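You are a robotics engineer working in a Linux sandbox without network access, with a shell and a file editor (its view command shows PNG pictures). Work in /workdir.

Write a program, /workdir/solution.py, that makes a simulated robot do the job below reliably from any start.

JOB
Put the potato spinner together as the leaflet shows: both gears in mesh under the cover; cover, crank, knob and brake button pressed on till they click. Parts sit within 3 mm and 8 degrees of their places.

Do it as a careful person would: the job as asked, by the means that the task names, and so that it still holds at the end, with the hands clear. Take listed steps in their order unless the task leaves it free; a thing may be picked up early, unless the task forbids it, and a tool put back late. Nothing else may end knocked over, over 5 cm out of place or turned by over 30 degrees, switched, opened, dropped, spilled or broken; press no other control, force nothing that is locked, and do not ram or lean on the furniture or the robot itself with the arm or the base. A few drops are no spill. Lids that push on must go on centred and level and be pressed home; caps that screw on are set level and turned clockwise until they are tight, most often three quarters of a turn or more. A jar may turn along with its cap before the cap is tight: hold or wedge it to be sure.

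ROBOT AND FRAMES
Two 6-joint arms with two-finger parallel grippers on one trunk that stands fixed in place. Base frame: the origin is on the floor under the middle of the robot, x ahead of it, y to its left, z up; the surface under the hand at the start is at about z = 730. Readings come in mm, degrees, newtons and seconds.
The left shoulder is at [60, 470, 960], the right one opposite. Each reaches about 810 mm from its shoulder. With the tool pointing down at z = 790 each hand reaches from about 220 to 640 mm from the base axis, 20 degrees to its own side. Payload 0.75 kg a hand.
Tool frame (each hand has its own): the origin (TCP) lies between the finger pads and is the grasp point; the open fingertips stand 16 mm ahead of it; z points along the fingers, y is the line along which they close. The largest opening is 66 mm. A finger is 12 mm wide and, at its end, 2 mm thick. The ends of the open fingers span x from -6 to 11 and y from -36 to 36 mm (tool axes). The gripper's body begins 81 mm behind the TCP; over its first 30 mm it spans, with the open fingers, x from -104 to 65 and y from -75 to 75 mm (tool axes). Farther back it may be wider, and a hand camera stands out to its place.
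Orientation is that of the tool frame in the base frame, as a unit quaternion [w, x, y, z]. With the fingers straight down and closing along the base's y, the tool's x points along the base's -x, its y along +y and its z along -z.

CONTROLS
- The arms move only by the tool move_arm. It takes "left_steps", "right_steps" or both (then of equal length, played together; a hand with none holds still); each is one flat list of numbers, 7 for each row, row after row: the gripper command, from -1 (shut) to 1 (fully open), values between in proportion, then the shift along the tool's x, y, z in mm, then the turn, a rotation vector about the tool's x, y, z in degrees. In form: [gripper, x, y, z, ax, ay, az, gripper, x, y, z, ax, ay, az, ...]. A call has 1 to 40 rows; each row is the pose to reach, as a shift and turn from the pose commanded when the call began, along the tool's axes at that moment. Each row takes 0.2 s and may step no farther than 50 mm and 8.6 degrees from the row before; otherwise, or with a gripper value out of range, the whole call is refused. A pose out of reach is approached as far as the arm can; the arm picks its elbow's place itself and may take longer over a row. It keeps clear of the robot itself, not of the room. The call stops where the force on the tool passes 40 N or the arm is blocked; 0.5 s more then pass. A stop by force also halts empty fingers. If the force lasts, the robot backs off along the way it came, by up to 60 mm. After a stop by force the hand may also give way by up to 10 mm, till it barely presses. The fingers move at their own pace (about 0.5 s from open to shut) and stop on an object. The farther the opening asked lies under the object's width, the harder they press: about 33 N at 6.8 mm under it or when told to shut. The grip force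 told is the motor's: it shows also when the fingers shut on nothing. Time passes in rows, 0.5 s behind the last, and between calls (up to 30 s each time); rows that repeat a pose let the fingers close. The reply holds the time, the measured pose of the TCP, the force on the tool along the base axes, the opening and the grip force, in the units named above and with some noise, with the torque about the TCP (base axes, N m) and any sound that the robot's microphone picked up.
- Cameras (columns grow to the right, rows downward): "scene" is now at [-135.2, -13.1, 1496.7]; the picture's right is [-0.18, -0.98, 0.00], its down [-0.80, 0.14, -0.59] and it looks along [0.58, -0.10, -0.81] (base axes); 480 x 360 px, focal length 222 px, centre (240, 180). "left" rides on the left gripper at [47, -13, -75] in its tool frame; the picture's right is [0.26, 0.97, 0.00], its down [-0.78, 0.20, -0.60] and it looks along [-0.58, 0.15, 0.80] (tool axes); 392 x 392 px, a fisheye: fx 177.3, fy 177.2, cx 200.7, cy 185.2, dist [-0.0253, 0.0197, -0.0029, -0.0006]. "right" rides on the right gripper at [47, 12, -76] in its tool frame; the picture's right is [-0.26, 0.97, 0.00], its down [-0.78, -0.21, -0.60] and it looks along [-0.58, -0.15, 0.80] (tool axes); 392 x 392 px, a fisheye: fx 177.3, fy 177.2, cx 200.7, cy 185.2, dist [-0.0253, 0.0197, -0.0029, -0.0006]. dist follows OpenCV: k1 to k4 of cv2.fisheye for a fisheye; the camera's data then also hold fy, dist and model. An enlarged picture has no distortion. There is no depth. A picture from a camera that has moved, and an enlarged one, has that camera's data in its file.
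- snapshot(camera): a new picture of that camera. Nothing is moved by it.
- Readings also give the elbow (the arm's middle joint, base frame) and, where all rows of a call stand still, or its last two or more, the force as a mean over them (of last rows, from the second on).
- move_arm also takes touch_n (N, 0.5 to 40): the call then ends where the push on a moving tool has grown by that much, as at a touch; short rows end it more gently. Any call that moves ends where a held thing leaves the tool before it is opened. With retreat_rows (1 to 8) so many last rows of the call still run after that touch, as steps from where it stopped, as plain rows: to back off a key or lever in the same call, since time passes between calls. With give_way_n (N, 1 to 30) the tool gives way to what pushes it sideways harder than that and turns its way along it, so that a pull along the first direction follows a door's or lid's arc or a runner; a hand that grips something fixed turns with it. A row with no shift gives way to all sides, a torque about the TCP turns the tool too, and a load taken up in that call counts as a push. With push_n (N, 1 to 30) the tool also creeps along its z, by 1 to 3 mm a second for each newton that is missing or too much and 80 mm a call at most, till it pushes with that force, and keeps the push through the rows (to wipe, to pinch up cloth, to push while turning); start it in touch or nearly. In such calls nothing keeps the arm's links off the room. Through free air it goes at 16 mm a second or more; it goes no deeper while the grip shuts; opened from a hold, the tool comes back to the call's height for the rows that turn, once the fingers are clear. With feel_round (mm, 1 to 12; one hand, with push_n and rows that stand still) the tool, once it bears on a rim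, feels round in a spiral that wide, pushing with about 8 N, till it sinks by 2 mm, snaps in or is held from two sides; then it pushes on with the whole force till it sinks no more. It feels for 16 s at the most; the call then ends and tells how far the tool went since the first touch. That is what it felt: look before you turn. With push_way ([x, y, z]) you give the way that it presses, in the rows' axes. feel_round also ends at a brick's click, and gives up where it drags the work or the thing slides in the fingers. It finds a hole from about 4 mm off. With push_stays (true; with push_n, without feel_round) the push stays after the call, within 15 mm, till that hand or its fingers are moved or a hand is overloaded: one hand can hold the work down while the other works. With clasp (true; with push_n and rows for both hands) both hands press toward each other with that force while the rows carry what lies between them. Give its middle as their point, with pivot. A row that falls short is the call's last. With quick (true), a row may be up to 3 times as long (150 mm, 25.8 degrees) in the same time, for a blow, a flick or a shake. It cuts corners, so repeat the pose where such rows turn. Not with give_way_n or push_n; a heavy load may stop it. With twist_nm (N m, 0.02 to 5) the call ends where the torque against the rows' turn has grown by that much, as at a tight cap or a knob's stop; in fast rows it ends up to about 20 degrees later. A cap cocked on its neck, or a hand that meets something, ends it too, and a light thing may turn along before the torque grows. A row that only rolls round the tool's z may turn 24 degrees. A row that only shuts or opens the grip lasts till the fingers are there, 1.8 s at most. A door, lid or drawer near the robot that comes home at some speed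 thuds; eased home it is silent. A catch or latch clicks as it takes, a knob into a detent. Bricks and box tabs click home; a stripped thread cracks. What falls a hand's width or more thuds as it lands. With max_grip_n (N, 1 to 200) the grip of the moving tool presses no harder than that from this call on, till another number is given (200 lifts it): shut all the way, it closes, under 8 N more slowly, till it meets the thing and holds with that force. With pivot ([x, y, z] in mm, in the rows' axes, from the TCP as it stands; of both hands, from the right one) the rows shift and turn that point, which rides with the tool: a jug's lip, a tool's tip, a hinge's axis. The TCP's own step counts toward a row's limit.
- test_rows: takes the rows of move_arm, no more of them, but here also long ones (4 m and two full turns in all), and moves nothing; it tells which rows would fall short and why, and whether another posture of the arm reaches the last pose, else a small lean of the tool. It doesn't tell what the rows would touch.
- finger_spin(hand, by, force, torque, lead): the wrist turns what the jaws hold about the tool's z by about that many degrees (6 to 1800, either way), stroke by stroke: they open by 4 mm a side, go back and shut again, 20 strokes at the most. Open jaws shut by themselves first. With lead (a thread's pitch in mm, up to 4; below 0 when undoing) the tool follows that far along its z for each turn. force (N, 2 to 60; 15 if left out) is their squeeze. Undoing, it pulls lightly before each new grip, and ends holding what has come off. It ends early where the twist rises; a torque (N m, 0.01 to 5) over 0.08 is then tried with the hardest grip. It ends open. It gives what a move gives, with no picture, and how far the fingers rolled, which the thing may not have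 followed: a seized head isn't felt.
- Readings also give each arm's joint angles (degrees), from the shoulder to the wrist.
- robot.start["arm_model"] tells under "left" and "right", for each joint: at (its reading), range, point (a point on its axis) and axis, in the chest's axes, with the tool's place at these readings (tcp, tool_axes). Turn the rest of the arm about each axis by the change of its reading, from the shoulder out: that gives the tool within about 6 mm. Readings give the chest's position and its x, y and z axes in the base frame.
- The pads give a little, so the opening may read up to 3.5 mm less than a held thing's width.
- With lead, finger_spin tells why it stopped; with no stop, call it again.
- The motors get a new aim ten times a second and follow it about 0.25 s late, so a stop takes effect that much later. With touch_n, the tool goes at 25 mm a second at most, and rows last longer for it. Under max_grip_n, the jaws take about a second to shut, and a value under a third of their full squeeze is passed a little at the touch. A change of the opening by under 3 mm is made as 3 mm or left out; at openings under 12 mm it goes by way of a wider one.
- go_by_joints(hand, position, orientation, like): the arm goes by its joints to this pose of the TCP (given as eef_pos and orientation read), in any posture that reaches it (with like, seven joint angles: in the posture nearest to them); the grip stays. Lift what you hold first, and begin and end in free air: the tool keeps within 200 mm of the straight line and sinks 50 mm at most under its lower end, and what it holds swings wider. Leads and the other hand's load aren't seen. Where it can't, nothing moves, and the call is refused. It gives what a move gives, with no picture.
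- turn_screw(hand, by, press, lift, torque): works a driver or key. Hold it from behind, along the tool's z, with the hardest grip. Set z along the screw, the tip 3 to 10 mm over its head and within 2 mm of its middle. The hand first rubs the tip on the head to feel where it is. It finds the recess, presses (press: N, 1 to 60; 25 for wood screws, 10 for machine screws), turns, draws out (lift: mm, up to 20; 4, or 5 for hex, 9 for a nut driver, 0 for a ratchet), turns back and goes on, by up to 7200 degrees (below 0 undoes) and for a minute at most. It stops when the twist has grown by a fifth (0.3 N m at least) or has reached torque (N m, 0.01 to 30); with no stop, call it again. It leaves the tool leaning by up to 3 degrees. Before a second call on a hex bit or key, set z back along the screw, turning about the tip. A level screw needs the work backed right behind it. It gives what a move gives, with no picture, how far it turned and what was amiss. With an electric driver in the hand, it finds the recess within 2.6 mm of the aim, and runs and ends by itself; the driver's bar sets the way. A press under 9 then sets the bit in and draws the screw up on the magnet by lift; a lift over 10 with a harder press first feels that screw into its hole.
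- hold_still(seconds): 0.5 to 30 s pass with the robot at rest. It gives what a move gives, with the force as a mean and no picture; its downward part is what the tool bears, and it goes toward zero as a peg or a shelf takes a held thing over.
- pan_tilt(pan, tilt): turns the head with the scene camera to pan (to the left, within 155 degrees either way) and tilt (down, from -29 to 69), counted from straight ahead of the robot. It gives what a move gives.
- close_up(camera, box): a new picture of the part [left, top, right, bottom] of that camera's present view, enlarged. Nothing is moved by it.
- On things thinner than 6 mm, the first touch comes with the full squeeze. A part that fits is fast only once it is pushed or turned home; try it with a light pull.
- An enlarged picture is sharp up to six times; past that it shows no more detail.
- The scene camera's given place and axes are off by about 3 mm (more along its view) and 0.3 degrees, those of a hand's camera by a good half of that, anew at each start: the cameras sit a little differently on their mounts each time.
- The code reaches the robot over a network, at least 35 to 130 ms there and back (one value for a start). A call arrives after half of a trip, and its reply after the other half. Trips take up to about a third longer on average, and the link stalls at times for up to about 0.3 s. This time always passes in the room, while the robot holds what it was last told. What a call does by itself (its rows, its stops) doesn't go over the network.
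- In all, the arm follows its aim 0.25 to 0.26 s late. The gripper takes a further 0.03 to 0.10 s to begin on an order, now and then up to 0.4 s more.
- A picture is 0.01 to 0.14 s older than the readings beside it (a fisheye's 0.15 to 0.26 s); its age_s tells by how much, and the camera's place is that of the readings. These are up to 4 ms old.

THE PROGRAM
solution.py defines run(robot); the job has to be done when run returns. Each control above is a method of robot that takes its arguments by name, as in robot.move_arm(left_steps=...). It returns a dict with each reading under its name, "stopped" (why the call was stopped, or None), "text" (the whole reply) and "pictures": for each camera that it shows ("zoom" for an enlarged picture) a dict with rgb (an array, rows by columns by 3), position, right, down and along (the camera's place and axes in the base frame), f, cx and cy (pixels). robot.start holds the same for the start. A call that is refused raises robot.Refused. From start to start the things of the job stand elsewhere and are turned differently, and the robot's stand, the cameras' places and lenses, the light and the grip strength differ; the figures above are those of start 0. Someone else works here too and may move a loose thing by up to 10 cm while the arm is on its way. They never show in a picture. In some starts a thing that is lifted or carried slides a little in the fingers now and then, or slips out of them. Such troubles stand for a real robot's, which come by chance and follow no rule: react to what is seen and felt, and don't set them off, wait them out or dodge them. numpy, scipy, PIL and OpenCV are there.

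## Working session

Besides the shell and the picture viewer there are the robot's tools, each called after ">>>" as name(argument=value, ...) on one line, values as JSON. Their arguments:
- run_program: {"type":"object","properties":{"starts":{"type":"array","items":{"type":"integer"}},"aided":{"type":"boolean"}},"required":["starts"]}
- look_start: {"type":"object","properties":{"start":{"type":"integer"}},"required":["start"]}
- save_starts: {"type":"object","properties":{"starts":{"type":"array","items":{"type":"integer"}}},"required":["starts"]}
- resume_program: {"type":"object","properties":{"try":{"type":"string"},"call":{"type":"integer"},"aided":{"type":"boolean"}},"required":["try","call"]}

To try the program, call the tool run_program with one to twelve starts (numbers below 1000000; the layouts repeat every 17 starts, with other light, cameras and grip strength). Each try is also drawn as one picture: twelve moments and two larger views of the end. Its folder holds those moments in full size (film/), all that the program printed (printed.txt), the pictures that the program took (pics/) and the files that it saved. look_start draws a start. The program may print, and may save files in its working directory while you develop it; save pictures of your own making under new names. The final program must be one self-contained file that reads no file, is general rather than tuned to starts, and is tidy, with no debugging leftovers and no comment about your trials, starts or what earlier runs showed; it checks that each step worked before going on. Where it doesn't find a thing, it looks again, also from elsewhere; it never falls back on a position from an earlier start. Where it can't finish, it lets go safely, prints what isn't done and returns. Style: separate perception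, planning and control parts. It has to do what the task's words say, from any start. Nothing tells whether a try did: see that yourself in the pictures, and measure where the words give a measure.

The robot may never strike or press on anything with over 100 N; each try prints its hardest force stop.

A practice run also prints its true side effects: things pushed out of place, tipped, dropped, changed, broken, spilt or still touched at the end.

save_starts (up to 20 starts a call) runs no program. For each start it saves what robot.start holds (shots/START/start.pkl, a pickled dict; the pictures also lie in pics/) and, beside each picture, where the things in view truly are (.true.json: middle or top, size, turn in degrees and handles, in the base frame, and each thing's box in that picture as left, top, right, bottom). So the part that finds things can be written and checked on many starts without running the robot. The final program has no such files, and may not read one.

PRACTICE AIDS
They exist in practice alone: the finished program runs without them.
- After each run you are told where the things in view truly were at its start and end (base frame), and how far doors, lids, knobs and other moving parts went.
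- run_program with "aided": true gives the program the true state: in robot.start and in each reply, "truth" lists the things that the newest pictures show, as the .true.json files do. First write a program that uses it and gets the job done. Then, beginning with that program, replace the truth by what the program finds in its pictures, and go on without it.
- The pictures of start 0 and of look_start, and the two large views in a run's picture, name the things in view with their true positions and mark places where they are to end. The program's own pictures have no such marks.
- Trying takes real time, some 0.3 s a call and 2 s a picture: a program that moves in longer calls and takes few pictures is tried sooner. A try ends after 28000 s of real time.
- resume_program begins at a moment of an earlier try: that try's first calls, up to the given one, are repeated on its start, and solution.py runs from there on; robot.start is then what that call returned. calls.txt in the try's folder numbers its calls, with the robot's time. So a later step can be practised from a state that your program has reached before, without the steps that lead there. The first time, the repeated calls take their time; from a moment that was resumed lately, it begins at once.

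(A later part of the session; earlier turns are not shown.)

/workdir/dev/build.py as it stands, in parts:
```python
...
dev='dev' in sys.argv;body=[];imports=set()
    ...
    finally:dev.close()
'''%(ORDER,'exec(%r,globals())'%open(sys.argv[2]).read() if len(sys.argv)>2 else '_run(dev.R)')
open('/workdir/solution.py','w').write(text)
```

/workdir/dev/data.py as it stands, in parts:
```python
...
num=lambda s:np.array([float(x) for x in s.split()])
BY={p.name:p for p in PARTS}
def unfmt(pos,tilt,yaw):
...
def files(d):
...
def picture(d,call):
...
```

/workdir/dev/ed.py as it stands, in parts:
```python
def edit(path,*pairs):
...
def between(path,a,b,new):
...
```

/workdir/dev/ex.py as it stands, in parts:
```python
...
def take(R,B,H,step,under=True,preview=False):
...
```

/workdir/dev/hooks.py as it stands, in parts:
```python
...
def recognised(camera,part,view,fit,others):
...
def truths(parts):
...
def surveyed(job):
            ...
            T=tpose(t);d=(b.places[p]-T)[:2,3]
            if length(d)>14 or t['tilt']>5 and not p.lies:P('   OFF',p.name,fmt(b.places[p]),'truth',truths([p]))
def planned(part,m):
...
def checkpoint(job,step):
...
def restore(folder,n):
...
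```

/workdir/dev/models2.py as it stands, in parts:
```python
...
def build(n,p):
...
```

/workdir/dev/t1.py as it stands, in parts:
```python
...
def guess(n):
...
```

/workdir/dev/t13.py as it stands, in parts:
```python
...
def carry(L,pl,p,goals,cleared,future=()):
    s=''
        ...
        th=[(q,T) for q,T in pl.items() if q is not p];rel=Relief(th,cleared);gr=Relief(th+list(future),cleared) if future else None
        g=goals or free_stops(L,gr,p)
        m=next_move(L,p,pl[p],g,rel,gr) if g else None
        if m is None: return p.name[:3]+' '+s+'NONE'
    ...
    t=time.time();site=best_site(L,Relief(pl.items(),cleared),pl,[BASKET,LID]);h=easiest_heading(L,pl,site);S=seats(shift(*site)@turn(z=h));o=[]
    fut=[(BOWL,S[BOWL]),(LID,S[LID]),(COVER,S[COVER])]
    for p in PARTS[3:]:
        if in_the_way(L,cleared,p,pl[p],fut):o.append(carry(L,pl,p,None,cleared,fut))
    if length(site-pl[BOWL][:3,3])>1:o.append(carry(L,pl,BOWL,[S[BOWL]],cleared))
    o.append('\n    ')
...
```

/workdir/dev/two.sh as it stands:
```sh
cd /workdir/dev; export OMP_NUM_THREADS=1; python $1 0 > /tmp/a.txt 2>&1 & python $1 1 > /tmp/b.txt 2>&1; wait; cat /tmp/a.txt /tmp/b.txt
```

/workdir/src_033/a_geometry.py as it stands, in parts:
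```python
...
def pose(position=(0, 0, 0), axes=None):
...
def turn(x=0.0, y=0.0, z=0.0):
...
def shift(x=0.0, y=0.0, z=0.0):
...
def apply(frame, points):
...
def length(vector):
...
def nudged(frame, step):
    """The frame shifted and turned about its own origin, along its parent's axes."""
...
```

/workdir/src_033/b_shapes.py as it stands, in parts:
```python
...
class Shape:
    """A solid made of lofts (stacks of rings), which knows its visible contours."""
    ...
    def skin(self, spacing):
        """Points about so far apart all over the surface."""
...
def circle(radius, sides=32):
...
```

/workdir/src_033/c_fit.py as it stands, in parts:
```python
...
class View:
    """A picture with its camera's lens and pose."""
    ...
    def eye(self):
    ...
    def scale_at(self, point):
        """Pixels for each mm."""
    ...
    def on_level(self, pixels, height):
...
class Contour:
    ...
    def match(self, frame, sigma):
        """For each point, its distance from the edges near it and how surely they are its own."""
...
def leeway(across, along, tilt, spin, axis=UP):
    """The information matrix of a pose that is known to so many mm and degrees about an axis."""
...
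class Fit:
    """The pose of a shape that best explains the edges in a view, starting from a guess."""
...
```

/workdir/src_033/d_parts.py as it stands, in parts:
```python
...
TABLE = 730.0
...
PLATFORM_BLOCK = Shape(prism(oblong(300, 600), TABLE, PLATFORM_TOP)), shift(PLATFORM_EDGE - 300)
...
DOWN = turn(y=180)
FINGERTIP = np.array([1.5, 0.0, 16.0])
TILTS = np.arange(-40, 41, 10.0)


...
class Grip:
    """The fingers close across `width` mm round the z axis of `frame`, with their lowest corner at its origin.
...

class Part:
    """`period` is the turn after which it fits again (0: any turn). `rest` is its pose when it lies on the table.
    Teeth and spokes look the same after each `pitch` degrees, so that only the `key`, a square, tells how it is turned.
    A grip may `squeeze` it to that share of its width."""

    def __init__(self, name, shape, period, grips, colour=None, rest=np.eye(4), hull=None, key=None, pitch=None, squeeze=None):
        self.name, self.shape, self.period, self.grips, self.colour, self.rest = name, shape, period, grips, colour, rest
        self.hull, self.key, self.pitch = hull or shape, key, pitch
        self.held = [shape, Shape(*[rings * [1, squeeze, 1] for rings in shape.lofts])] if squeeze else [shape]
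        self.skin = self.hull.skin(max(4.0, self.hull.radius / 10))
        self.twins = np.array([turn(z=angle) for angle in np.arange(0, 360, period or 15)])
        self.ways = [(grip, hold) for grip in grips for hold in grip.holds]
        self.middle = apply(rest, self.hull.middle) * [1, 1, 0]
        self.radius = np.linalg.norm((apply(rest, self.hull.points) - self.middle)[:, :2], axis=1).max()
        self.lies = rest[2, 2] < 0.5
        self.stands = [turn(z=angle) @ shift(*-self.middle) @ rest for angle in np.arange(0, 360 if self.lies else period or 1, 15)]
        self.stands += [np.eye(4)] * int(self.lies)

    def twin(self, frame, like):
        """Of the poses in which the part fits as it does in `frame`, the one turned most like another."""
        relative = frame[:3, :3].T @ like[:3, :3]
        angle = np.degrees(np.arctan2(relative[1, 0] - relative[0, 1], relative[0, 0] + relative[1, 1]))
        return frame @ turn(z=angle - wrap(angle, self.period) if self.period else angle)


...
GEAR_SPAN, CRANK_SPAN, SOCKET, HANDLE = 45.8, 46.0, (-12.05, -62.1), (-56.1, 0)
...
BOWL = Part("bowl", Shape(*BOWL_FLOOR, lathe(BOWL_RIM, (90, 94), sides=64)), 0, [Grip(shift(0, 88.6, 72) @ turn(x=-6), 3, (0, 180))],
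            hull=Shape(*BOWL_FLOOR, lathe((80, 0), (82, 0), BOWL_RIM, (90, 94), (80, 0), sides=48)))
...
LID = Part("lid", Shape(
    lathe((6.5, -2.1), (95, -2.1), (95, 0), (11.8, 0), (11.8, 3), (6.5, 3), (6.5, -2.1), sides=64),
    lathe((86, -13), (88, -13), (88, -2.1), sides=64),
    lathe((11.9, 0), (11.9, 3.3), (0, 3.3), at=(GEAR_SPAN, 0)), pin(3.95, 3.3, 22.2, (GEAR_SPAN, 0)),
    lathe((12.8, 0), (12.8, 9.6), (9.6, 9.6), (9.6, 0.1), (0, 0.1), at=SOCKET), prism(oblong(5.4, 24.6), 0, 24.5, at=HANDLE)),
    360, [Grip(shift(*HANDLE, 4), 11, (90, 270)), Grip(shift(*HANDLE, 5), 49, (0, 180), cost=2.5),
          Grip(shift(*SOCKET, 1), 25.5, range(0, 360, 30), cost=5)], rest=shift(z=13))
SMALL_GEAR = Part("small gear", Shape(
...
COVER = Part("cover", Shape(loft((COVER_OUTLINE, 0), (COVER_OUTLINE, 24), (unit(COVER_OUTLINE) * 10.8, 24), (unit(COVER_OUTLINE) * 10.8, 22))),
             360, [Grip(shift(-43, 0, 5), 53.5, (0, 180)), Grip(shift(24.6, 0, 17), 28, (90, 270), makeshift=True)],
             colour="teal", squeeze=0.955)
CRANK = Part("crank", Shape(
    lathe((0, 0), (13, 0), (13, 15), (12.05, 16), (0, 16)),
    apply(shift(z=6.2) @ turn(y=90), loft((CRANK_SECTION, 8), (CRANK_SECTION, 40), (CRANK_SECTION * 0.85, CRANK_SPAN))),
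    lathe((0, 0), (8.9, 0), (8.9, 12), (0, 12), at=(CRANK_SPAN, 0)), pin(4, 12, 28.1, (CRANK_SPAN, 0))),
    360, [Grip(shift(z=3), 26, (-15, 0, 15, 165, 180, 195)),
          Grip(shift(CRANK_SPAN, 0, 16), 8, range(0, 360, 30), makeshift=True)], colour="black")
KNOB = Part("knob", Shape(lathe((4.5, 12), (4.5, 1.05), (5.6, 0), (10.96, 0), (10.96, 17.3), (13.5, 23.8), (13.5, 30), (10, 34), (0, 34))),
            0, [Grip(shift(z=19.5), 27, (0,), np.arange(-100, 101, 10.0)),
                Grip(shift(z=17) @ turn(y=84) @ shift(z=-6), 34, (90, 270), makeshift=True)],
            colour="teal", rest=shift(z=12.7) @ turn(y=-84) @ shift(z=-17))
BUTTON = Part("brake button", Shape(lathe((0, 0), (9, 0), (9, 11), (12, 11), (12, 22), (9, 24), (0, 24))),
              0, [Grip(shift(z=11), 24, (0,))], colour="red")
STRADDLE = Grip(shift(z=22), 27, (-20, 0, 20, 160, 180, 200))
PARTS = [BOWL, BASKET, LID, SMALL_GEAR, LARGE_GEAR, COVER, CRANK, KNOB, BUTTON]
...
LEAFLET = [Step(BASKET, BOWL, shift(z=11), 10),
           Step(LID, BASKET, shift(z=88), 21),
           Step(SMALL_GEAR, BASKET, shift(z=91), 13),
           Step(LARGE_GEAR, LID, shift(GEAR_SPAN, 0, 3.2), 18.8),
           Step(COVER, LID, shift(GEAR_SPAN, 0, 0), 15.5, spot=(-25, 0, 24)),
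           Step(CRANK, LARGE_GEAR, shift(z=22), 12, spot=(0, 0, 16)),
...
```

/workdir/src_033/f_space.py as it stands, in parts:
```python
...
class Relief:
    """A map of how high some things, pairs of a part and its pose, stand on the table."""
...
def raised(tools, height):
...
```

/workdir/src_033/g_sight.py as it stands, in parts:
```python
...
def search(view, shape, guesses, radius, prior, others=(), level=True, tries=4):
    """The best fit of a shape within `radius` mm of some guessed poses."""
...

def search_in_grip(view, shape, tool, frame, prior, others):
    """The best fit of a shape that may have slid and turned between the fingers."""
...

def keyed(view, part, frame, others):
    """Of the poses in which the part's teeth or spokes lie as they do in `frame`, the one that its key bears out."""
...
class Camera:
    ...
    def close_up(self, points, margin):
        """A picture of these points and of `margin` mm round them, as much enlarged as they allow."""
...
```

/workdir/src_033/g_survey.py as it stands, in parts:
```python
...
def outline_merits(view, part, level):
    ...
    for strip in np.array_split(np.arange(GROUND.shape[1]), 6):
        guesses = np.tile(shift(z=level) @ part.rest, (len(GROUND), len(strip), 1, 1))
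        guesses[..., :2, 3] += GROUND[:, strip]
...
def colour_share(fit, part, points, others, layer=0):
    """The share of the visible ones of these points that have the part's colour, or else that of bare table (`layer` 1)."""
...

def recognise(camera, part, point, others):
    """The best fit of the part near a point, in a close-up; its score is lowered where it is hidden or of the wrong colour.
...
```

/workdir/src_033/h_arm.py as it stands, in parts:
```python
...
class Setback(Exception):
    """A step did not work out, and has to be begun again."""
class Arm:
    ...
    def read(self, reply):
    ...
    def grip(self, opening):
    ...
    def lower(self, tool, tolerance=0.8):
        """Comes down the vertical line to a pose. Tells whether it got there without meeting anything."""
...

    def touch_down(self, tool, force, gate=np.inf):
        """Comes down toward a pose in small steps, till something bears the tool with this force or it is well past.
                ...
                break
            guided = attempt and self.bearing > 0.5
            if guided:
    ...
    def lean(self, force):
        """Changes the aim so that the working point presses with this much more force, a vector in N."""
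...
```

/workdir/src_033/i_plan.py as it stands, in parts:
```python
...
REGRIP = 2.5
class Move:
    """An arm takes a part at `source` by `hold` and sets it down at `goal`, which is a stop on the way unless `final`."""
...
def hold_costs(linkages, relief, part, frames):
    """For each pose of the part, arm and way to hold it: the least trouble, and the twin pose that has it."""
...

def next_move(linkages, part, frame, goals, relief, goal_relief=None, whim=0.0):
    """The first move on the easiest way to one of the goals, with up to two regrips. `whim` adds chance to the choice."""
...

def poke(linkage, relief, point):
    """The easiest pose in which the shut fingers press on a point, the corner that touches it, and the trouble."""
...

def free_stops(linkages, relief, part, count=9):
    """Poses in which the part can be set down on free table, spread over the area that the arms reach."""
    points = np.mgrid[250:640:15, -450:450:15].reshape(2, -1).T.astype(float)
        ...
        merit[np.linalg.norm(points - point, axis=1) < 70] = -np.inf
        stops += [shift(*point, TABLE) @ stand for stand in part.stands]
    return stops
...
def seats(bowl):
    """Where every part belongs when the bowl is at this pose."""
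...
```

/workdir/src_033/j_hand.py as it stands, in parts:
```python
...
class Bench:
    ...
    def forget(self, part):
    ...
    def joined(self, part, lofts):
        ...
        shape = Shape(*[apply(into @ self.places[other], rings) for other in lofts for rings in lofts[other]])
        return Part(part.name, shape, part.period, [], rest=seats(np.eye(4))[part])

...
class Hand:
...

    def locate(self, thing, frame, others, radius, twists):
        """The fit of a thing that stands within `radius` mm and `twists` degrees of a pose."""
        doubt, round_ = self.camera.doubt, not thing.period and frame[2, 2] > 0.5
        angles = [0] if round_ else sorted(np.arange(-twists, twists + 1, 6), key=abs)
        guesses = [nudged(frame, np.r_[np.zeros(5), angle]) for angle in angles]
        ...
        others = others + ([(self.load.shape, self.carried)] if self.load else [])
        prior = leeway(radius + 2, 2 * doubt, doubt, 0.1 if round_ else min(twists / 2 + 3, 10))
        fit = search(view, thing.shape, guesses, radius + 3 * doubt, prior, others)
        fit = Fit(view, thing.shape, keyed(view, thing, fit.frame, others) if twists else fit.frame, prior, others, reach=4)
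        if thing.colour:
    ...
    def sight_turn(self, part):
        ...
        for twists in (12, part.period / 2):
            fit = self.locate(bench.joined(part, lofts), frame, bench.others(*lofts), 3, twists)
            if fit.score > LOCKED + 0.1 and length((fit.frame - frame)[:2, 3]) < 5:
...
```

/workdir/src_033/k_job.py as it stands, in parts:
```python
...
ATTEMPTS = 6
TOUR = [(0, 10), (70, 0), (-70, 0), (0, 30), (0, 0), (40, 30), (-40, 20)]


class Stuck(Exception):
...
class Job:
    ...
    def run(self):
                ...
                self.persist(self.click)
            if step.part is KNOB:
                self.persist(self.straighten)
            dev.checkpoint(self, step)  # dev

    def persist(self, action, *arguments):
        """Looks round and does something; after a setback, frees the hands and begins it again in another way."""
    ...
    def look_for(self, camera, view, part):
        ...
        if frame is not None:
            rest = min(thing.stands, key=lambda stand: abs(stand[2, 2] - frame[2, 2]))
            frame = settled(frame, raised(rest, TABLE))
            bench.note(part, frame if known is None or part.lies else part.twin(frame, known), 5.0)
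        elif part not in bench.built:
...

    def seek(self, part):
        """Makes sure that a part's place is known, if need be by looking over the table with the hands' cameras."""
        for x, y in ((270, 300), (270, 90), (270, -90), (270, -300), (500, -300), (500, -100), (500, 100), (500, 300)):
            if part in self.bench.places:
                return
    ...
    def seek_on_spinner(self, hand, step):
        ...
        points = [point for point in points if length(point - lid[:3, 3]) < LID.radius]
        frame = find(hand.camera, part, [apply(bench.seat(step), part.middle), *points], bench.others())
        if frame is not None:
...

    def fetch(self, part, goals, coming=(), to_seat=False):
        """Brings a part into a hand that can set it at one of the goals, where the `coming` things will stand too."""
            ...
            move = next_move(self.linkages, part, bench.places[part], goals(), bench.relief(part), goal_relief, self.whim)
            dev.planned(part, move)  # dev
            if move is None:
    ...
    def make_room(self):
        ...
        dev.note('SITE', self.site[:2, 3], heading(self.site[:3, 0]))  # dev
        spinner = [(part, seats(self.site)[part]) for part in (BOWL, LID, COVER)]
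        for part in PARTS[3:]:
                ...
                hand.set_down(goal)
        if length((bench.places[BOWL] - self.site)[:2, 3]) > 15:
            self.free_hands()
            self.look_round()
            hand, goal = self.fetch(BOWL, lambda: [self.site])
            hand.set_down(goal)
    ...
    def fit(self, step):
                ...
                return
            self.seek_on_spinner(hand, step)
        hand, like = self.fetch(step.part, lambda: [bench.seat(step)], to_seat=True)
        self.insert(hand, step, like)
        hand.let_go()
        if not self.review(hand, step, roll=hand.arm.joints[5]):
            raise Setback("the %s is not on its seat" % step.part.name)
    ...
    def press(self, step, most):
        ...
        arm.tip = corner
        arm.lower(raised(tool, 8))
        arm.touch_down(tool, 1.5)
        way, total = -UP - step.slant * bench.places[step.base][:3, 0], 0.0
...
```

```bash
cd /workdir/dev; cat > /tmp/e1.py <<'E'
from ed import *
between('src/d_parts.py','class Part:','    def twin(','''class Part:
    """`period` is the turn after which it fits again (0: any turn). `rests` are its poses on the table, the usual one first.
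    Teeth and spokes look the same after each `pitch` degrees, so that only the `key`, a square, tells how it is turned.
    A grip may `squeeze` it to that share of its width."""

    def __init__(self, name, shape, period, grips, colour=None, rests=(np.eye(4),), hull=None, key=None, pitch=None, squeeze=None):
        self.name, self.shape, self.period, self.grips, self.colour, self.rests = name, shape, period, grips, colour, rests
        self.hull, self.key, self.pitch = hull or shape, key, pitch
        self.held = [shape, Shape(*[rings * [1, squeeze, 1] for rings in shape.lofts])] if squeeze else [shape]
        self.skin = self.hull.skin(max(4.0, self.hull.radius / 10))
        self.twins = np.array([turn(z=angle) for angle in np.arange(0, 360, period or 15)])
        self.ways = [(grip, hold) for grip in grips for hold in grip.holds]
        self.radius = np.linalg.norm(apply(self.stands(rests[0])[0], self.hull.points)[:, :2], axis=1).max()

    def looks_round(self, frame):
        return not self.period and abs(frame[2, 2]) > 0.5

    def stands(self, rest):
        """The poses, each turned another way, in which the part rests like this with its middle over the origin."""
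        centred = shift(*-apply(rest, self.hull.middle)[:2]) @ rest
        return [turn(z=angle) @ centred for angle in range(0, 1 if self.looks_round(rest) else self.period or 360, 15)]

''')
edit('src/d_parts.py',
('TILTS = np.arange(-40, 41, 10.0)\n','TILTS, ALL_ROUND = range(-40, 41, 10), range(-180, 180, 10)\n'),
('cost=5)], rest=shift(z=13))','cost=5)], rests=[shift(z=13)])'),
('''range(0, 360, 30), makeshift=True)], colour="black")''','''range(0, 360, 30), makeshift=True),
          Grip(shift(CRANK_SPAN, 0, 15), 8, (90, 270), (-60, -50, 50, 60), makeshift=True)],
    colour="black", rests=[np.eye(4), *(shift(z=13) @ turn(y=5) @ turn(x=roll) for roll in (90, -90))])'''),
('np.arange(-100, 101, 10.0))','ALL_ROUND)'),
('rest=shift(z=12.7) @ turn(y=-84) @ shift(z=-17))','rests=[shift(z=12.7) @ turn(y=-84) @ shift(z=-17), np.eye(4), shift(z=34) @ DOWN])'),
('''[Grip(shift(z=11), 24, (0,))], colour="red")''','''[Grip(shift(z=11), 24, (0,), ALL_ROUND)], colour="red", rests=[np.eye(4), shift(z=12) @ turn(y=-90), shift(z=24) @ DOWN])'''))
edit('src/g_survey.py',('@ part.rest,','@ part.rests[0],'))
between('src/g_survey.py','def recognise(',None,'''def recognise(view, part, rest, point, others, doubt):
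    """The best fit of the part when it rests like this near a point; it scores less where it is hidden or of the wrong colour.
    Off the table, the part may be perched on something and lean."""
    perched = point[2] > TABLE
    guesses = [shift(*point) @ turn(z=angle) @ stand for stand in part.stands(rest) for angle in (0, 7.5)]
    if perched:
        leans = [np.r_[0, 0, height, lean, 0] for height in (2, 16) for lean in (np.zeros(2), *circle(14, 5))]
        guesses = [nudged(guess, lean) for guess in guesses[::1 if part.pitch else 2] for lean in leans]
        doubt += 6
    prior = leeway(8, 2 + doubt, doubt, 0.1 if part.looks_round(rest) else 8)
    fit = search(view, part.shape, guesses, 12 + part.radius / 4, prior, others, tries=12 if perched else 6)
    fit.frame = keyed(view, part, fit.frame, others)
    fit.score *= min(1.0, 0.4 + 0.75 * fit.share)
    if part.colour:
        fit.score *= min(1.0, 0.4 + colour_share(fit, part, apply(fit.frame, part.skin), others))
    if part.colour and not perched:
        ring = apply(fit.frame, part.shape.middle) + np.c_[circle(part.radius + 12), np.zeros(32)]
        fit.score *= min(1.0, 0.4 + colour_share(fit, part, ring, others, layer=1))
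    return fit


def find(camera, part, points, others):
    """The pose of the part if close-ups show it at one of these points, or None.
    The clear bowl has fainter edges than the rest, and a part that seems to have toppled needs better proof."""
    frame, score = None, 0.5 if part.name == BOWL.name else 0.63
    for point in points:
        view = camera.close_up(apply(shift(*point) @ part.stands(part.rests[0])[0], part.shape.points), 35)
        for index, rest in enumerate(part.rests):
            fit = recognise(view, part, rest, point, others, camera.doubt)
            dev.recognised(camera, part, view, fit, others)  # dev
            if fit.score - 0.03 * bool(index) > score:
                frame, score = fit.frame, fit.score - 0.03 * bool(index)
        if score > 0.72:
            break
    return frame
''')
edit('src/g_sight.py',('def search_in_grip(','''def polished(fit, shape, guess, prior, others):
    """A weak fit may have caught on a shadow or on the wrong edge, so it is begun again from the guess and from poses near it."""
    if fit.score > 0.62:
        return fit
    reach = np.clip(2 * fit.view.scale_at(guess[:3, 3]), 10, 16)
    starts = [guess, *(shift(*offset) @ fit.frame for offset in circle(3, 6))]
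    return max([fit, *(Fit(fit.view, shape, start, prior, others, reach) for start in starts)], key=lambda fit: fit.score)


def search_in_grip('''))
between('src/i_plan.py','def next_move(','def poke(','''def next_move(linkages, part, frame, goal, relief, whim=0.0, later=None):
    """The first move on the easiest way to a goal, with up to two regrips. `whim` adds chance to the choice.
    With `later`, the relief that is to come, the part is only set aside for now, where it will be easy to take."""
    taking, twins = hold_costs(linkages, relief, part, [frame])
    taking += whim * np.random.default_rng().random(taking.shape)
    ending, end_twins = hold_costs(linkages, later or relief, part, [goal])
    ending[..., [grip.makeshift for grip, _ in part.ways]] = np.inf
    ahead = np.minimum(ending[0], 30) if later else ending[0]
    if later:
        ending[:] = np.inf
    stops = free_stops(linkages, later or relief, part, frame) if np.min(taking + ending) > REGRIP + whim else []
    if stops:
        stopping, stop_twins = hold_costs(linkages, later or relief, part, stops)
        for _ in range(2):
            by_stop = stopping + REGRIP + np.min(stopping + ahead, axis=(1, 2), keepdims=True)
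            ahead = np.minimum(ahead, by_stop.min(axis=0))
        ending, end_twins = np.r_[ending, by_stop], np.r_[end_twins, stop_twins]
    total = taking + ending
    end, arm, way = np.unravel_index(total.argmin(), total.shape)
    if np.isinf(total.min()):
        return None
    return Move(list(linkages)[arm], frame @ part.twins[twins[0, arm, way]], *part.ways[way],
                [goal, *stops][end] @ part.twins[end_twins[end, arm, way]], bool(later) or end == 0, total.min())


''')
edit('src/i_plan.py',
('''def free_stops(linkages, relief, part, count=9):
    """Poses in which the part can be set down on free table, spread over the area that the arms reach."""''',
'''def free_stops(linkages, relief, part, frame, count=9):
    """Poses, no less upright than `frame`, in which the part can be set down on free table, spread over the arms' reach."""'''),
('stand for stand in part.stands]','stand for rest in part.rests if rest[2, 2] > frame[2, 2] - 0.5 for stand in part.stands(rest)]'))
edit('src/j_hand.py',
('rest=seats(np.eye(4))[part])','rests=[seats(np.eye(4))[part]])'),
('''    def locate(self, thing, frame, others, radius, twists):
        """The fit of a thing that stands within `radius` mm and `twists` degrees of a pose."""
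        doubt, round_ = self.camera.doubt, not thing.period and frame[2, 2] > 0.5
''','''    def locate(self, thing, frame, others, radius, twists, lean=0.0):
        """The fit of a thing that stands within `radius` mm and `twists` degrees of a pose, and may `lean` by some degrees."""
        doubt, round_ = self.camera.doubt, thing.looks_round(frame)
'''),
('2 * doubt, doubt, 0.1 if round_','2 * doubt, doubt + lean, 0.1 if round_'),
('''        fit = search(view, thing.shape, guesses, radius + 3 * doubt, prior, others)
''','''        fit = polished(search(view, thing.shape, guesses, radius + 3 * doubt, prior, others), thing.shape, frame, prior, others)
'''),
('bench.others(*lofts), 3, twists)','bench.others(*lofts), 3, twists, lean=2.5)'))
edit('src/k_job.py',
('''            if step.part is KNOB:
                self.persist(self.straighten)
            dev.checkpoint(self, step)  # dev
''','''            dev.checkpoint(self, step)  # dev
        self.persist(self.straighten)
'''),
('''            rest = min(thing.stands, key=lambda stand: abs(stand[2, 2] - frame[2, 2]))
''','''            rest = min(thing.rests, key=lambda rest: length(rest[2, :3] - frame[2, :3]))
'''),
('frame if known is None or part.lies else part.twin(frame, known), 5.0)','part.twin(frame, known) if known is not None and frame[2, 2] > 0.5 else frame, 5.0)'),
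('[apply(bench.seat(step), part.middle), *points]','[apply(bench.seat(step), part.shape.middle * [1, 1, 0]), *points]'),
('''    def seek(self, part):
        """Makes sure that a part's place is known, if need be by looking over the table with the hands' cameras."""
        for x, y in ((270, 300), (270, 90), (270, -90), (270, -300), (500, -300), (500, -100), (500, 100), (500, 300)):
''','''    def seek(self, part, *first):
        """Makes sure that a part's place is known, if need be by looking over the table with the hands' cameras."""
        for x, y in (*first, *LOOKOUTS):
'''),
('''(-40, 20)]
''','''(-40, 20)]
LOOKOUTS = [(270, 300), (270, 90), (270, -90), (270, -300), (500, -300), (500, -100), (500, 100), (500, 300)]
'''),
('''            self.seek_on_spinner(hand, step)
        hand, like = self.fetch(step.part, lambda: [bench.seat(step)], to_seat=True)
''','''            self.seek_on_spinner(hand, step)
        elif self.whim > 1 and step.part in bench.places and bench.places[step.part][2, 3] < TABLE + 50 and step.part.colour:
            self.seek(step.part, apply(bench.forget(step.part), step.part.shape.middle)[:2])
        hand, like = self.fetch(step.part, lambda: bench.seat(step), to_seat=True)
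'''))
between('src/k_job.py','    def fetch(','            dev.planned(','''    def fetch(self, part, goal, coming=(), to_seat=False):
        """Brings a part into a hand that can set it at a goal or, if other things are `coming`, aside for now."""
        bench = self.bench
        for _ in range(6):
            self.seek(part)
            later = Relief([*bench.things(part), *coming], bench.table) if coming else None
            move = next_move(self.linkages, part, bench.places[part], goal(), bench.relief(part), self.whim, later)
''')
between('src/k_job.py','        spinner = [(part, seats','        if length((bench.places[BOWL]','''        plan = seats(self.site)
        for part in PARTS[3:]:
            spinner = [(other, plan[other]) for other in PARTS[:PARTS.index(part)]]
            if part not in self.fixed and in_the_way(self.linkages, bench.table, part, bench.places[part], spinner):
                if self.whim > 2:
                    self.fixed.append(part)
                    self.site = None
                    raise Setback("the %s cannot be moved aside" % part.name)
                hand, goal = self.fetch(part, lambda: plan[part], spinner)
                hand.set_down(goal)
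''')
edit('src/k_job.py',('self.fetch(BOWL, lambda: [self.site])','self.fetch(BOWL, lambda: self.site)'),
('arm.touch_down(tool, 1.5)','arm.touch_down(tool, 1.5, steer=False)'),('arm.lower(raised(tool, 8))','arm.lower(raised(tool, 9))'))
edit('src/h_arm.py',('def touch_down(self, tool, force, gate=np.inf):','def touch_down(self, tool, force, gate=np.inf, steer=True):'),
('guided = attempt and self.bearing > 0.5','guided = not steer or attempt and self.bearing > 0.5'))
edit('dev/hooks.py',("t['tilt']>5 and not p.lies","t['tilt']>5 and p.name!='knob'"))
edit('dev/t13.py',("g=goals or free_stops(L,gr,p)\n        m=next_move(L,p,pl[p],g,rel,gr) if g else None","m=next_move(L,p,pl[p],goals[0],rel,0,gr)"),
("    fut=[(BOWL,S[BOWL]),(LID,S[LID]),(COVER,S[COVER])]\n    for p in PARTS[3:]:\n","    for p in PARTS[3:]:\n        fut=[(q,S[q]) for q in PARTS[:PARTS.index(p)]]\n"),("p,None,cleared,fut","p,[S[p]],cleared,fut"))
E
python /tmp/e1.py 2>&1 || PYTHONPATH=. python /tmp/e1.py; time bash two.sh t13.py
```

```text
Traceback (most recent call last):
  File "/tmp/e1.py", line 1, in <module>
    from ed import *
ModuleNotFoundError: No module named 'ed'
Traceback (most recent call last):
  File "/workdir/dev/t13.py", line 18, in <module>
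    pl=places_of(truth(n));kit=np.concatenate([apply(T,p.skin) for p,T in pl.items()]);cleared=Table(kit,bare_table(View(st['pictures']['scene']),kit),View(st['pictures']['scene']).eye)
  File "/workdir/dev/world.py", line 9, in places_of
    def places_of(tr): return {NAMES[k]:tpose(t) for k,t in tr.items() if k in NAMES}
                                        ~~~~~^^^
  File "/workdir/dev/world.py", line 8, in tpose
    return T@p.rest
             ^^^^^^
AttributeError: 'Part' object has no attribute 'rest'. Did you mean: 'rests'?
Traceback (most recent call last):
  File "/workdir/dev/t13.py", line 18, in <module>
    pl=places_of(truth(n));kit=np.concatenate([apply(T,p.skin) for p,T in pl.items()]);cleared=Table(kit,bare_table(View(st['pictures']['scene']),kit),View(st['pictures']['scene']).eye)
  File "/workdir/dev/world.py", line 9, in places_of
    def places_of(tr): return {NAMES[k]:tpose(t) for k,t in tr.items() if k in NAMES}
                                        ~~~~~^^^
  File "/workdir/dev/world.py", line 8, in tpose
    return T@p.rest
             ^^^^^^
AttributeError: 'Part' object has no attribute 'rest'. Did you mean: 'rests'?
real	0m1.382s
user	0m0.903s
sys	0m0.340s
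```

```bash
cd /workdir/dev; sed -i 's/T@p.rest$/T@p.rests[0]/' world.py; time bash two.sh t13.py
```

```text
0 [440. -30.] [628, 581] 100.0 sma 3.2 r10, | cra 4.3 r10, | bow 0.1 l6, | 
     | bas 1.2 l20, | lid 0.2 r0, | sma 0.4 r10, | lar 1.0 l10, | cov 4.5 l0,l20, | cra 1.5 r20, | kno 4.7 r34>50, | bra 1.9 r20, 7s
2 [450.  10.] [603, 618] 80.0 kno 9.4 r16>16, | bow 0.1 l6, | 
     | bas 1.0 l10, | lid 1.8 r0, | sma 2.3 l20, | lar 2.1 l10, | cov 5.3 l30, | cra 2.9 r30, | kno 5.0 r34>50, | bra 2.5 r30, 12s
4 [430. -20.] [614, 583] 290.0 kno 8.7 r4>4, | bow 0.1 r6, | 
     | bas 1.0 l20, | lid 4.5 r20, | sma 0.5 r10, | lar 2.5 r0, | cov 2.2 l20, | cra 0.6 r10, | kno 4.9 r34>50, | bra 0.4 r10, 8s
6 [350. -20.] [569, 535] 80.0 sma 2.9 r0, | cra 4.6 r10, | bow 0.1 l6, | 
     | bas 0.3 l10, | lid 0.0 r0, | sma 0.0 r0, | lar 0.3 l10, | cov 1.1 l10, | cra 0.8 r10, | kno 15.0 r16>16,r6>6,r34>50, | bra 0.3 r10, 11s
8 [400.   0.] [580, 580] 290.0 sma 3.7 l0, | kno 7.8 r16>16, | bra 2.5 r0, | bow 0.1 l6, | 
     | bas 0.3 l10, | lid 4.3 r30, | sma 0.4 l10, | lar 1.5 l20, | cov 0.5 l10, | cra 1.0 r20, | kno 4.7 r34>50, | bra 0.0 r0, 10s
10 [390.  40.] [542, 607] 110.0 cra 5.0 l10*, | kno 8.7 r24>24, | bra 5.1 r10, | bow 0.1 l6, | 
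     | bas 0.0 l0, | lid 0.4 r10, | sma 1.4 r20, | lar 0.0 l0, | cov 0.3 l0, | cra 0.2 l0, | kno 4.7 r34>50, | bra 2.4 r30, 8s
12 [380. -30.] [594, 544] 160.0 sma 3.9 l10, | kno 7.5 r6>6, | bow 0.1 l6, | 
     | bas 0.5 l10, | lid 0.3 r10, | sma 0.9 l10, | lar 0.3 l10, | cov 5.0 l20, | cra 0.7 r0, | kno 4.7 r34>50, | bra 1.1 l10, 8s
14 [390.  80.] [511, 641] 20.0 lar 6.0 l10, | kno 7.9 r4>4, | bow 0.1 l6, | 
     | bas 0.0 l0, | lid 2.3 r20, | sma 2.5 r20, | lar 0.3 l10, | cov 0.0 l0, | cra 6.8 r0,r40, | kno 5.4 r34>50, | bra 1.2 r20, 10s
16 [390.  40.] [542, 607] 50.0 sma 3.5 r0, | cra 2.6 l0, | bra 4.0 l10, | bow 0.1 l6, | 
     | bas 0.0 l0, | lid 8.9 r20, | sma 1.0 r20, | lar 0.0 l0, | cov 0.3 l0, | cra 0.1 l0, | kno 7.4 r34>50, | bra 1.3 l20, 6s
1 [320.  70.] [477, 599] 50.0 sma 6.8 l30, | kno 10.7 l1>15*, | bra 3.1 r10, | bow 0.1 l6, | 
     | bas 0.0 l0, | lid 0.5 r0, | sma 0.3 l10, | lar 0.6 l10, | cov 5.5 l20*,l0, | cra 6.9 r0*,r30, | kno 4.7 l34>50, | bra 0.3 r10, 11s
3 [330.  50.] [499, 586] 50.0 sma 3.5 r10, | lar 2.5 l0, | cra 4.2 l20, | bow 0.1 l6, | 
     | bas 0.0 l0, | lid 0.1 r0, | sma 0.5 r10, | lar 0.0 l0, | cov 5.5 l20*,l0, | cra 0.4 l10, | kno 7.4 r6>6,r34>50, | bra 0.3 l10, 10s
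5 [440.  10.] [597, 612] 270.0 lar 4.4 l0, | cra 4.1 r20, | bow 0.1 l6, | 
     | bas 0.6 l10, | lid 11.0 r20++, | sma 1.5 r20, | lar 1.9 l20, | cov 1.1 l20, | cra 0.6 r10, | kno 5.4 r24>60, | bra 0.8 r10, 5s
7 [410.  10.] [578, 594] 260.0 lar 3.6 l0, | cra 2.8 r0, | kno 8.1 r16>16, | bow 0.1 l6, | 
     | bas 0.3 l10, | lid 8.0 r30+, | sma 0.3 l10, | lar 1.1 l20, | cov 0.7 l10, | cra 3.0 r10,r10, | kno 4.9 r34>50, | bra 0.0 l0, 11s
9 [420.  10.] [584, 600] 0.0 kno 9.6 r15>1*, | bow 0.1 l6, | 
     | bas 0.3 l10, | lid 1.6 r10, | sma 1.2 r20, | lar 1.5 l20, | cov 1.5 l10, | cra 5.4 r10,r30, | kno 4.7 r34>50, | bra 0.3 r0, 12s
11 [340.  40.] [513, 582] 40.0 lar 2.5 l0, | cra 4.2 r0, | bow 0.1 l6, | 
     | bas 0.0 l0, | lid 0.6 r0, | sma 0.4 r10, | lar 0.0 l0, | cov 0.4 l10, | cra 1.7 r20, | kno 7.3 r6>6,r34>50, | bra 1.3 r20, 9s
13 [430. -20.] [614, 583] 160.0 sma 4.0 r20, | lar 2.9 l0, | cra 3.4 r0, | bow 1.3 r21, | 
     | bas 1.0 l20, | lid 1.2 r20, | sma 0.5 r10, | lar 0.4 l10, | cov 1.8 l20, | cra 0.9 r10, | kno 4.9 r44>40, | bra 3.2 r30, 5s
15 [470.   0.] [624, 624] 100.0 bow 0.1 l6, | 
     | bas 1.1 l20, | lid 1.0 r20, | sma 2.2 r20, | lar 0.6 l10, | cov 4.3 l0,l20, | cra 1.2 l20, | kno 6.6 r14>70, | bra 2.9 r30, 6s
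real	1m19.576s
user	2m17.776s
sys	0m2.605s
```

```bash
cd /workdir/dev; cat > t43.py <<'E'
from data import *
from g_survey import *
from dbg import *
import hooks;hooks.pictures=False;hooks.note=lambda *a:0
import time
ims=[];k=int(sys.argv[1])
for d in sorted(glob.glob('/workdir/runs/03[13]_*'))[k::2]:
    out=[]
    for l in open(d+'/out.txt'):
        m=re.match(r'(\d+) scene recognise (crank|knob|brake button) v(\d+) score (\S+) n (\d+).*?\[(.*?)\] tilt \[(.*?)\] yaw (\S+)',l)
        if m and int(m[1]) in files(d):
            p=BY[m[2]];v=View(picture(d,int(m[1])));v.blockers=[PLATFORM_BLOCK]
            T=unfmt(num(m[6]),num(m[7]),float(m[8]));pt=np.r_[apply(T,p.shape.middle)[:2],TABLE] if p is not KNOB else np.r_[(v.on_level(v.size/2,742))[:2],TABLE]
            fs=[recognise(v,p,r,pt,[],.6) for r in p.rests]
            out.append(m[1]+p.name[:2]+' '+' '.join('%2.0f'%(100*f.score) for f in fs)+('!' if np.argmax([f.score for f in fs]) else ''))
    print(d[-8:],' | '.join(out),flush=True)
E
time bash two.sh t43.py
```

```text
_start15 13kn 83 52 49 | 14br 80 57 57 | 15cr 79 49 48
_start19 13kn 84 50 50 | 14br 79 56 58 | 15cr 80 50 52 | 58cr 80 50 49 | 60cr 80 50 52 | 113cr 81 49 53 | 182cr 81 49 53 | 261cr 28 32 28! | 262cr 81 50 52 | 328cr 81 51 49 | 479cr 81 52 52 | 552cr 81 52 49 | 586cr 80 50 53
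_start24 14kn 82 47 48 | 15br 73 56 48 | 16cr 77 54 52
_start26 13kn 83 45 46 | 14br 82 54 51 | 15cr 78 56 58
_start29 13kn 80 50 49 | 14br 72 53 50 | 15cr 76 51 47
_start38 14kn 81 51 53 | 15br 77 49 58 | 16cr 80 49 35 | 652cr 55 59 78! | 653cr 56 57 56! | 654cr 57 57 57! | 655cr 40 34 36 | 688cr 53 60 79! | 689cr 57 56 57! | 690cr 56 58 55! | 691cr 24 31 37! | 732cr 51 57 78! | 733cr 53 59 59! | 734cr 55 56 55! | 735cr 36 23 33 | 795cr 51 60 80! | 796cr 53 56 58! | 797cr 54 57 54! | 798cr 44 36 41 | 853cr 54 58 78! | 854cr 57 57 57! | 855cr 56 57 55! | 856cr 33 28 23
start102 13kn 80 50 50 | 14br 82 53 55 | 15cr 80 56 54 | 162cr 80 50 53 | 671cr 78 50 55
start104 13kn 82 53 58 | 14br 81 55 52 | 15cr 77 52 49 | 55cr 78 50 48 | 57cr 78 50 31 | 112cr 77 51 49 | 180cr 78 49 48 | 262cr 78 54 49 | 339cr 31 41 38! | 340cr 78 50 48 | 403cr 78 53 47 | 473cr 78 50 49 | 508cr 78 50 49 | 532cr 56 50 58! | 533cr 28 29 37! | 534cr 37 30 42! | 535cr 79 53 52
start106 14kn 65 48 50 | 15kn 19 13 14 | 16kn 19 15 21! | 17br 82 55 52 | 18cr 60 61 60! | 19cr 58 58 62! | 20cr 79 52 48
start108 13kn 83 48 51 | 14br 82 58 51 | 15cr 55 50 45 | 16cr 57 50 49 | 17cr 41 48 50! | 18cr 80 53 48 | 61cr 53 58 42! | 62cr 54 53 47 | 63cr 43 45 33! | 64cr 26 44 45! | 65cr 79 51 48 | 427cr 79 51 51
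start110 13kn 83 46 50 | 14br 78 52 60 | 15cr 77 52 54
start112 13kn 83 47 45 | 14br 74 54 51 | 15cr 79 59 63 | 684cr 78 49 51 | 758br 75 57 47 | 759cr 49 43 49 | 760cr 79 50 50
_start16 13kn 82 40 45 | 14br 78 53 54 | 15cr 39 40 44! | 16cr 82 51 53 | 204cr 25 47 46! | 205cr 28 40 39! | 206cr 17 22 23! | 207cr 42 31 29 | 208cr 74 40 46 | 262cr 29 41 38! | 263cr 27 44 47! | 264cr 19 21 24! | 265cr 35 30 27 | 266cr 73 40 46 | 348cr 24 40 42! | 349cr 18 21 23! | 350cr 36 30 33 | 351cr 40 32 30 | 352cr 77 47 48 | 426cr 28 37 39! | 427cr 42 44 29! | 428cr 18 22 23! | 429cr 39 32 16 | 430cr 79 39 46 | 503cr 26 39 38! | 504cr 46 44 44 | 505cr 18 21 23! | 506cr 32 28 30 | 507cr 79 44 45 | 580cr 26 39 44! | 581cr 18 21 23! | 582cr 45 42 25 | 583cr 39 20 45! | 584cr 80 42 39 | 654cr 19 23 21! | 655cr 34 39 36! | 656cr 27 27 29! | 657cr 38 43 38! | 658cr 79 41 45 | 692cr 19 25 21! | 693cr 42 40 30 | 694cr 28 32 17! | 695cr 39 37 34 | 696cr 79 41 37
_start23 13kn 85 43 52 | 14br 79 54 52 | 15cr 51 47 46 | 16cr 78 50 42
_start25 13kn 83 50 41 | 14br 76 47 47 | 15cr 76 45 43 | 111cr 76 43 43 | 168cr 76 42 46 | 326cr 76 45 47 | 355cr 77 40 46 | 439cr 77 41 45 | 510cr 47 47 46! | 511cr 76 41 45 | 580cr 48 48 44! | 581cr 51 46 42 | 582cr 77 44 44 | 616cr 47 52 42! | 617cr 51 45 37 | 618cr 76 44 43
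_start27 13kn 81 51 48 | 14br 78 51 53 | 15cr 78 54 60 | 59cr 78 54 60 | 264cr 51 50 53! | 265cr 51 57 52! | 266cr 46 54 47! | 267cr 24 28 27! | 268cr 78 52 51 | 326cr 50 54 53! | 327cr 50 52 47! | 328cr 54 57 49! | 329cr 26 30 31! | 330cr 79 51 50 | 347cr 35 47 36! | 348cr 49 55 43! | 349cr 53 56 55! | 350cr 24 31 28! | 351cr 78 50 47 | 424cr 51 57 50! | 425cr 49 54 47! | 426cr 27 31 30! | 427cr 56 54 54 | 428cr 79 51 48 | 496cr 46 38 42 | 497cr 52 55 51! | 498cr 47 56 49! | 499cr 22 29 30! | 500cr 77 51 48 | 567cr 45 37 41 | 568cr 54 57 50! | 569cr 47 53 46! | 570cr 23 31 29! | 571cr 78 52 48
1_start3 15kn 84 36 46 | 16br 73 53 50 | 17cr 78 45 46
_start39 13kn 28 14 16 | 14kn 28 21 17 | 15kn 30 17 19 | 16cr 21 23 24! | 17cr 24 25 25! | 18cr 21 29 24! | 19cr 27 43 38! | 49kn 27 15 17 | 50kn 36 20 18 | 51cr 24 23 25! | 52cr 23 25 27! | 53cr 21 21 20 | 54cr 22 34 30! | 189kn 28 15 16 | 190kn 32 17 14 | 191br 31 22 23 | 192cr 24 23 26! | 193cr 21 27 26! | 194cr 40 28 27 | 195cr 26 39 38! | 196cr 31 26 20 | 251kn 29 14 17 | 252cr 23 25 24! | 253cr 24 27 25! | 254cr 19 25 18! | 255cr 36 41 37! | 273kn 26 14 16 | 274cr 24 21 22 | 275cr 23 26 35! | 276cr 21 17 20 | 277cr 38 41 37! | 359kn 26 15 17 | 360cr 22 21 21 | 361cr 25 29 36! | 362cr 27 17 19 | 363cr 20 17 25! | 459kn 28 14 16 | 460cr 26 38 36! | 461cr 28 16 19 | 554kn 27 15 16 | 555cr 26 40 35! | 556cr 25 15 16 | 638kn 27 14 16 | 639cr 26 39 37! | 640cr 16 11 29!
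start103 16kn 77 42 38 | 17br 72 45 57 | 18cr 77 42 46 | 220cr 36 30 35 | 221cr 29 39 41! | 222cr 78 43 45
start105 14kn 83 52 50 | 15br 74 56 48 | 16cr 78 48 49
start107 13kn 84 58 44 | 14br 82 60 61 | 15cr 36 50 43! | 16cr 79 50 51 | 143cr 78 48 53 | 231cr 29 31 26! | 232cr 57 58 57! | 233cr 57 57 59! | 234cr 80 51 50 | 872cr 77 50 47
start109 16kn 83 47 44 | 17br 75 51 58 | 18cr 10 12 47! | 19cr 41 39 44! | 20cr 78 51 52 | 209cr 79 53 51
start111 13kn 84 44 34 | 14br 76 62 48 | 15cr 81 60 67 | 57cr 79 58 65
start113 13kn 80 42 38 | 14br 78 56 47 | 15cr 75 43 39
real	2m14.992s
user	3m19.161s
sys	0m5.604s
```

```bash
cd /workdir; ls runs/031_start38/ck*; ls runs/033_start113/ck*; sed -n '643,646p' runs/031_start38/calls.txt | cut -c1-100; cat > dev/s_a.py <<'E'
import glob
ck=max(int(f.split('ck')[-1][:-4]) for f in glob.glob('/workdir/runs/031_start38/ck*'))
job=dev.restore('031_start38',ck);dev.base=643
for h in job.hands.values(): h.arm.read(robot.start);h.arm.lag[:]=0
job.bench.forget(CRANK)
for step in LEAFLET[5:7]:
    job.persist(job.fit,step);job.persist(job.click);dev.checkpoint(job,step)
def topple():
    stop=free_stops(job.linkages,job.bench.relief(BUTTON),BUTTON,np.eye(4))[0]
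    goal=stop@BUTTON.stands(BUTTON.rests[2])[0]
    import i_plan
    old=free_stops;globals()['free_stops']=lambda l,r,p,f:old(l,r,p,DOWN)
    hand,g=job.fetch(BUTTON,lambda:goal);hand.set_down(g)
    globals()['free_stops']=old
    job.bench.forget(BUTTON);dev.note('   ! toppled',dev.truths([BUTTON]))
job.persist(topple)
job.persist(job.fit,LEAFLET[7]);job.persist(job.click);job.persist(job.straighten)
job.finish()
E
python dev/build.py dev dev/s_a.py
```

```text
runs/031_start38/ck233.pkl
runs/031_start38/ck356.pkl
runs/031_start38/ck427.pkl
runs/031_start38/ck501.pkl
runs/031_start38/ck600.pkl
runs/033_start113/ck322.pkl
runs/033_start113/ck402.pkl
runs/033_start113/ck509.pkl
runs/033_start113/ck581.pkl
runs/033_start113/ck674.pkl
runs/033_start113/ck827.pkl
643 841.6 s move_arm
644 842.4 s move_arm
645 843.2 s move_arm
646 844.2 s move_arm
```

>>> resume_program(try="031_start38", call=643, aided=true)

```text
start 38: the program crashed; ended at 842 s after 0 calls; force stops 0; side effects: none; picture: runs/034_start38/film.png
truly, at the start (base frame, mm): spinner bowl middle [449.0, -75.0, 777.0], turned -64.0 degrees; spinner basket middle [463.0, 185.0, 782.0], turned -162.0 degrees; spinner lid middle [435.0, -322.0, 749.0], turned 178.0 degrees; small gear middle [273.0, -161.0, 738.0], turned 72.0 degrees; large gear middle [269.0, 7.0, 747.0], turned -157.0 degrees; gear cover middle [271.0, 213.0, 742.0], turned 167.0 degrees; spinner crank middle [287.0, -270.0, 744.0], turned 127.0 degrees; crank knob middle [243.0, -68.0, 743.0], turned 174.0 degrees; brake button middle [270.0, -347.0, 742.0], turned 46.0 degrees; yellow silk gerbera middle [335.0, -562.0, 759.0], turned 106.0 degrees; yellow silk gerbera middle [445.0, -562.0, 759.0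], turned 106.0 degrees; wooden flower rest middle [390.0, -592.0, 746.0], turned -90.0 degrees; yellow silk gerbera middle [280.0, -622.0, 759.0], turned -74.0 degrees; yellow silk gerbera middle [390.0, -622.0, 759.0], turned -74.0 degrees; spinner leaflet middle [705.0, -9.0, 863.0], turned -91.0 degrees; yellow silk gerbera middle [500.0, -622.0, 759.0], turned -74.0 degrees
truly, at the end (base frame, mm): spinner bowl middle [429.0, -15.0, 777.0], turned -46.0 degrees; spinner basket middle [429.0, -15.0, 793.0], turned -70.0 degrees; spinner lid middle [430.0, -16.0, 835.0], turned -70.0 degrees; small gear middle [429.0, -16.0, 840.0], turned -68.0 degrees; large gear middle [446.0, -59.0, 849.0], turned 18.0 degrees; gear cover middle [440.0, -44.0, 841.0], turned -70.0 degrees; spinner crank middle [255.0, -320.0, 741.0], turned -11.0 degrees; crank knob middle [364.0, -433.0, 742.0], turned 73.0 degrees; brake button middle [271.0, -350.0, 742.0], turned 47.0 degrees; yellow silk gerbera middle [335.0, -562.0, 759.0], turned 106.0 degrees; yellow silk gerbera middle [445.0, -562.0, 759.0], turned 106.0 degrees; wooden flower rest middle [390.0, -592.0, 746.0], turned -90.0 degrees; yellow silk gerbera middle [280.0, -622.0, 759.0], turned -74.0 degrees; yellow silk gerbera middle [390.0, -622.0, 759.0], turned -74.0 degrees
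bot.start);h.arm.lag[:]=0\njob.bench.forget(CRANK)\nfor step in LEAFLET[5:7]:\n    job.persist(job.fit,step);job.persist(job.click);dev.checkpoint(job,step)\ndef topple():\n    stop=free_stops(job.linkages,job.bench.relief(BUTTON),BUTTON,np.eye(4))[0]\n    goal=stop@BUTTON.stands(BUTTON.rests[2])[0]\n    import i_plan\n    old=free_stops;globals()['free_stops']=lambda l,r,p,f:old(l,r,p,DOWN)\n    hand,g=job.fetch(BUTTON,lambda:goal);hand.set_down(g)\n    globals()['free_stops']=old\n    job.bench.forget(BUTTON);dev.note('   ! toppled',dev.truths([BUTTON]))\njob.persist(topple)\njob.persist(job.fit,LEAFLET[7]);job.persist(job.click);job.persist(job.straighten)\njob.finish()\n",globals())
        ~~~~^^^^^^^^^^^^^^^^^^^^^^^^^^^^^^^^^^^^^^^^^^^^^^^^^^^^^^^^^^^^^^^^^^^^^^^^^^^^^^^^^^^^^^^^^^^^^^^^^^^^^^^^^^^^^^^^^^^^^^^^^^^^^^^^^^^^^^^^^^^^^^^^^^^^^^^^^^^^^^^^^^^^^^^^^^^^^^^^^^^^^^^^^^^^^^^^^^^^^^^^^^^^^^^^^^^^^^^^^^^^^^^^^^^^^^^^^^^^^^^^^^^^^^^^^^^^^^^^^^^^^^^^^^^^^^^^^^^^^^^^^^^^^^^^^^^^^^^^^^^^^^^^^^^^^^^^^^^^^^^^^^^^^^^^^^^^^^^^^^^^^^^^^^^^^^^^^^^^^^^^^^^^^^^^^^^^^^^^^^^^^^^^^^^^^^^^^^^^^^^^^^^^^^^^^^^^^^^^^^^^^^^^^^^^^^^^^^^^^^^^^^^^^^^^^^^^^^^^^^^^^^^^^^^^^^^^^^^^^^^^^^^^^^^^^^^^^^^^^^^^^^^^^^^^^^^^^^^^^^^^^^^^^^^^^^^^^^^^^^^^^^^^^^^^^^^^^^^^^^^^^^^^^^^^^^^^^^^^^^^^^^^^^^^^^^^^^^^^^^^^^^^^^^^^^^^^^^^^^^^^^^^^^^^^^^^^^^^^^^^^^^^^^^^^^^^^^^^^^^^^^^^^^^^^^^^^^^^^^^^^^^^^^^^^^^^^^^^^^^^^^^^^^^^^^^^^^^^^^^^^^^^^^^^^^^^^^^^^^^^^^^^^^^^^^^^^^^^^^^^^^^^^^^^^^^^^^^^^^^^^^^^^^^^^^^^^^^^^^^^^^^^^^^^^^^^^^^^^^^^^^^^^^^^^^^^^^^^^^^^^^^^^^^^^^^^^^^^^^^^^^^^^^^^^^^^^^^^^^^^^^^^^^^^^^
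  File "<string>", line 4, in <module>
NameError: name 'robot' is not defined

During handling of the above exception, another exception occurred:

Traceback (most recent call last):
  File "solution.py", line 1977, in run
    finally:dev.close()
            ~~~~~~~~~^^
  File "/workdir/dev/hooks.py", line 67, in close
    def close(): pickle.dump(trace,open('trace.pkl','wb'));P('END',call(),'t %.0f cpu %.0f'%(trace[-1][2],time.process_time()),'MB',__import__('resource').getrusage(0).ru_maxrss//1024,truths(list(__import__('world').PARTS)))
                                                                                             ~~~~~^^^^
IndexError: list index out of range
```

```bash
cd /workdir; sed -i 's/robot.start/dev.R.start/' dev/s_a.py; python - <<'E'
s=open('dev/build.py').read()
s=s.replace("'exec(%r,globals())'%open(sys.argv[2]).read()","'exec(open(%r).read(),globals())'%os.path.abspath(sys.argv[2])")
open('dev/build.py','w').write(s)
E
python dev/build.py dev dev/s_a.py; tail -5 solution.py
```

```text
def run(robot):
    dev.R=rec.Rec(robot)
    try:exec(open('/workdir/dev/s_a.py').read(),globals())
    except Exception:rec.P(traceback.format_exc());raise
    finally:dev.close()
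```

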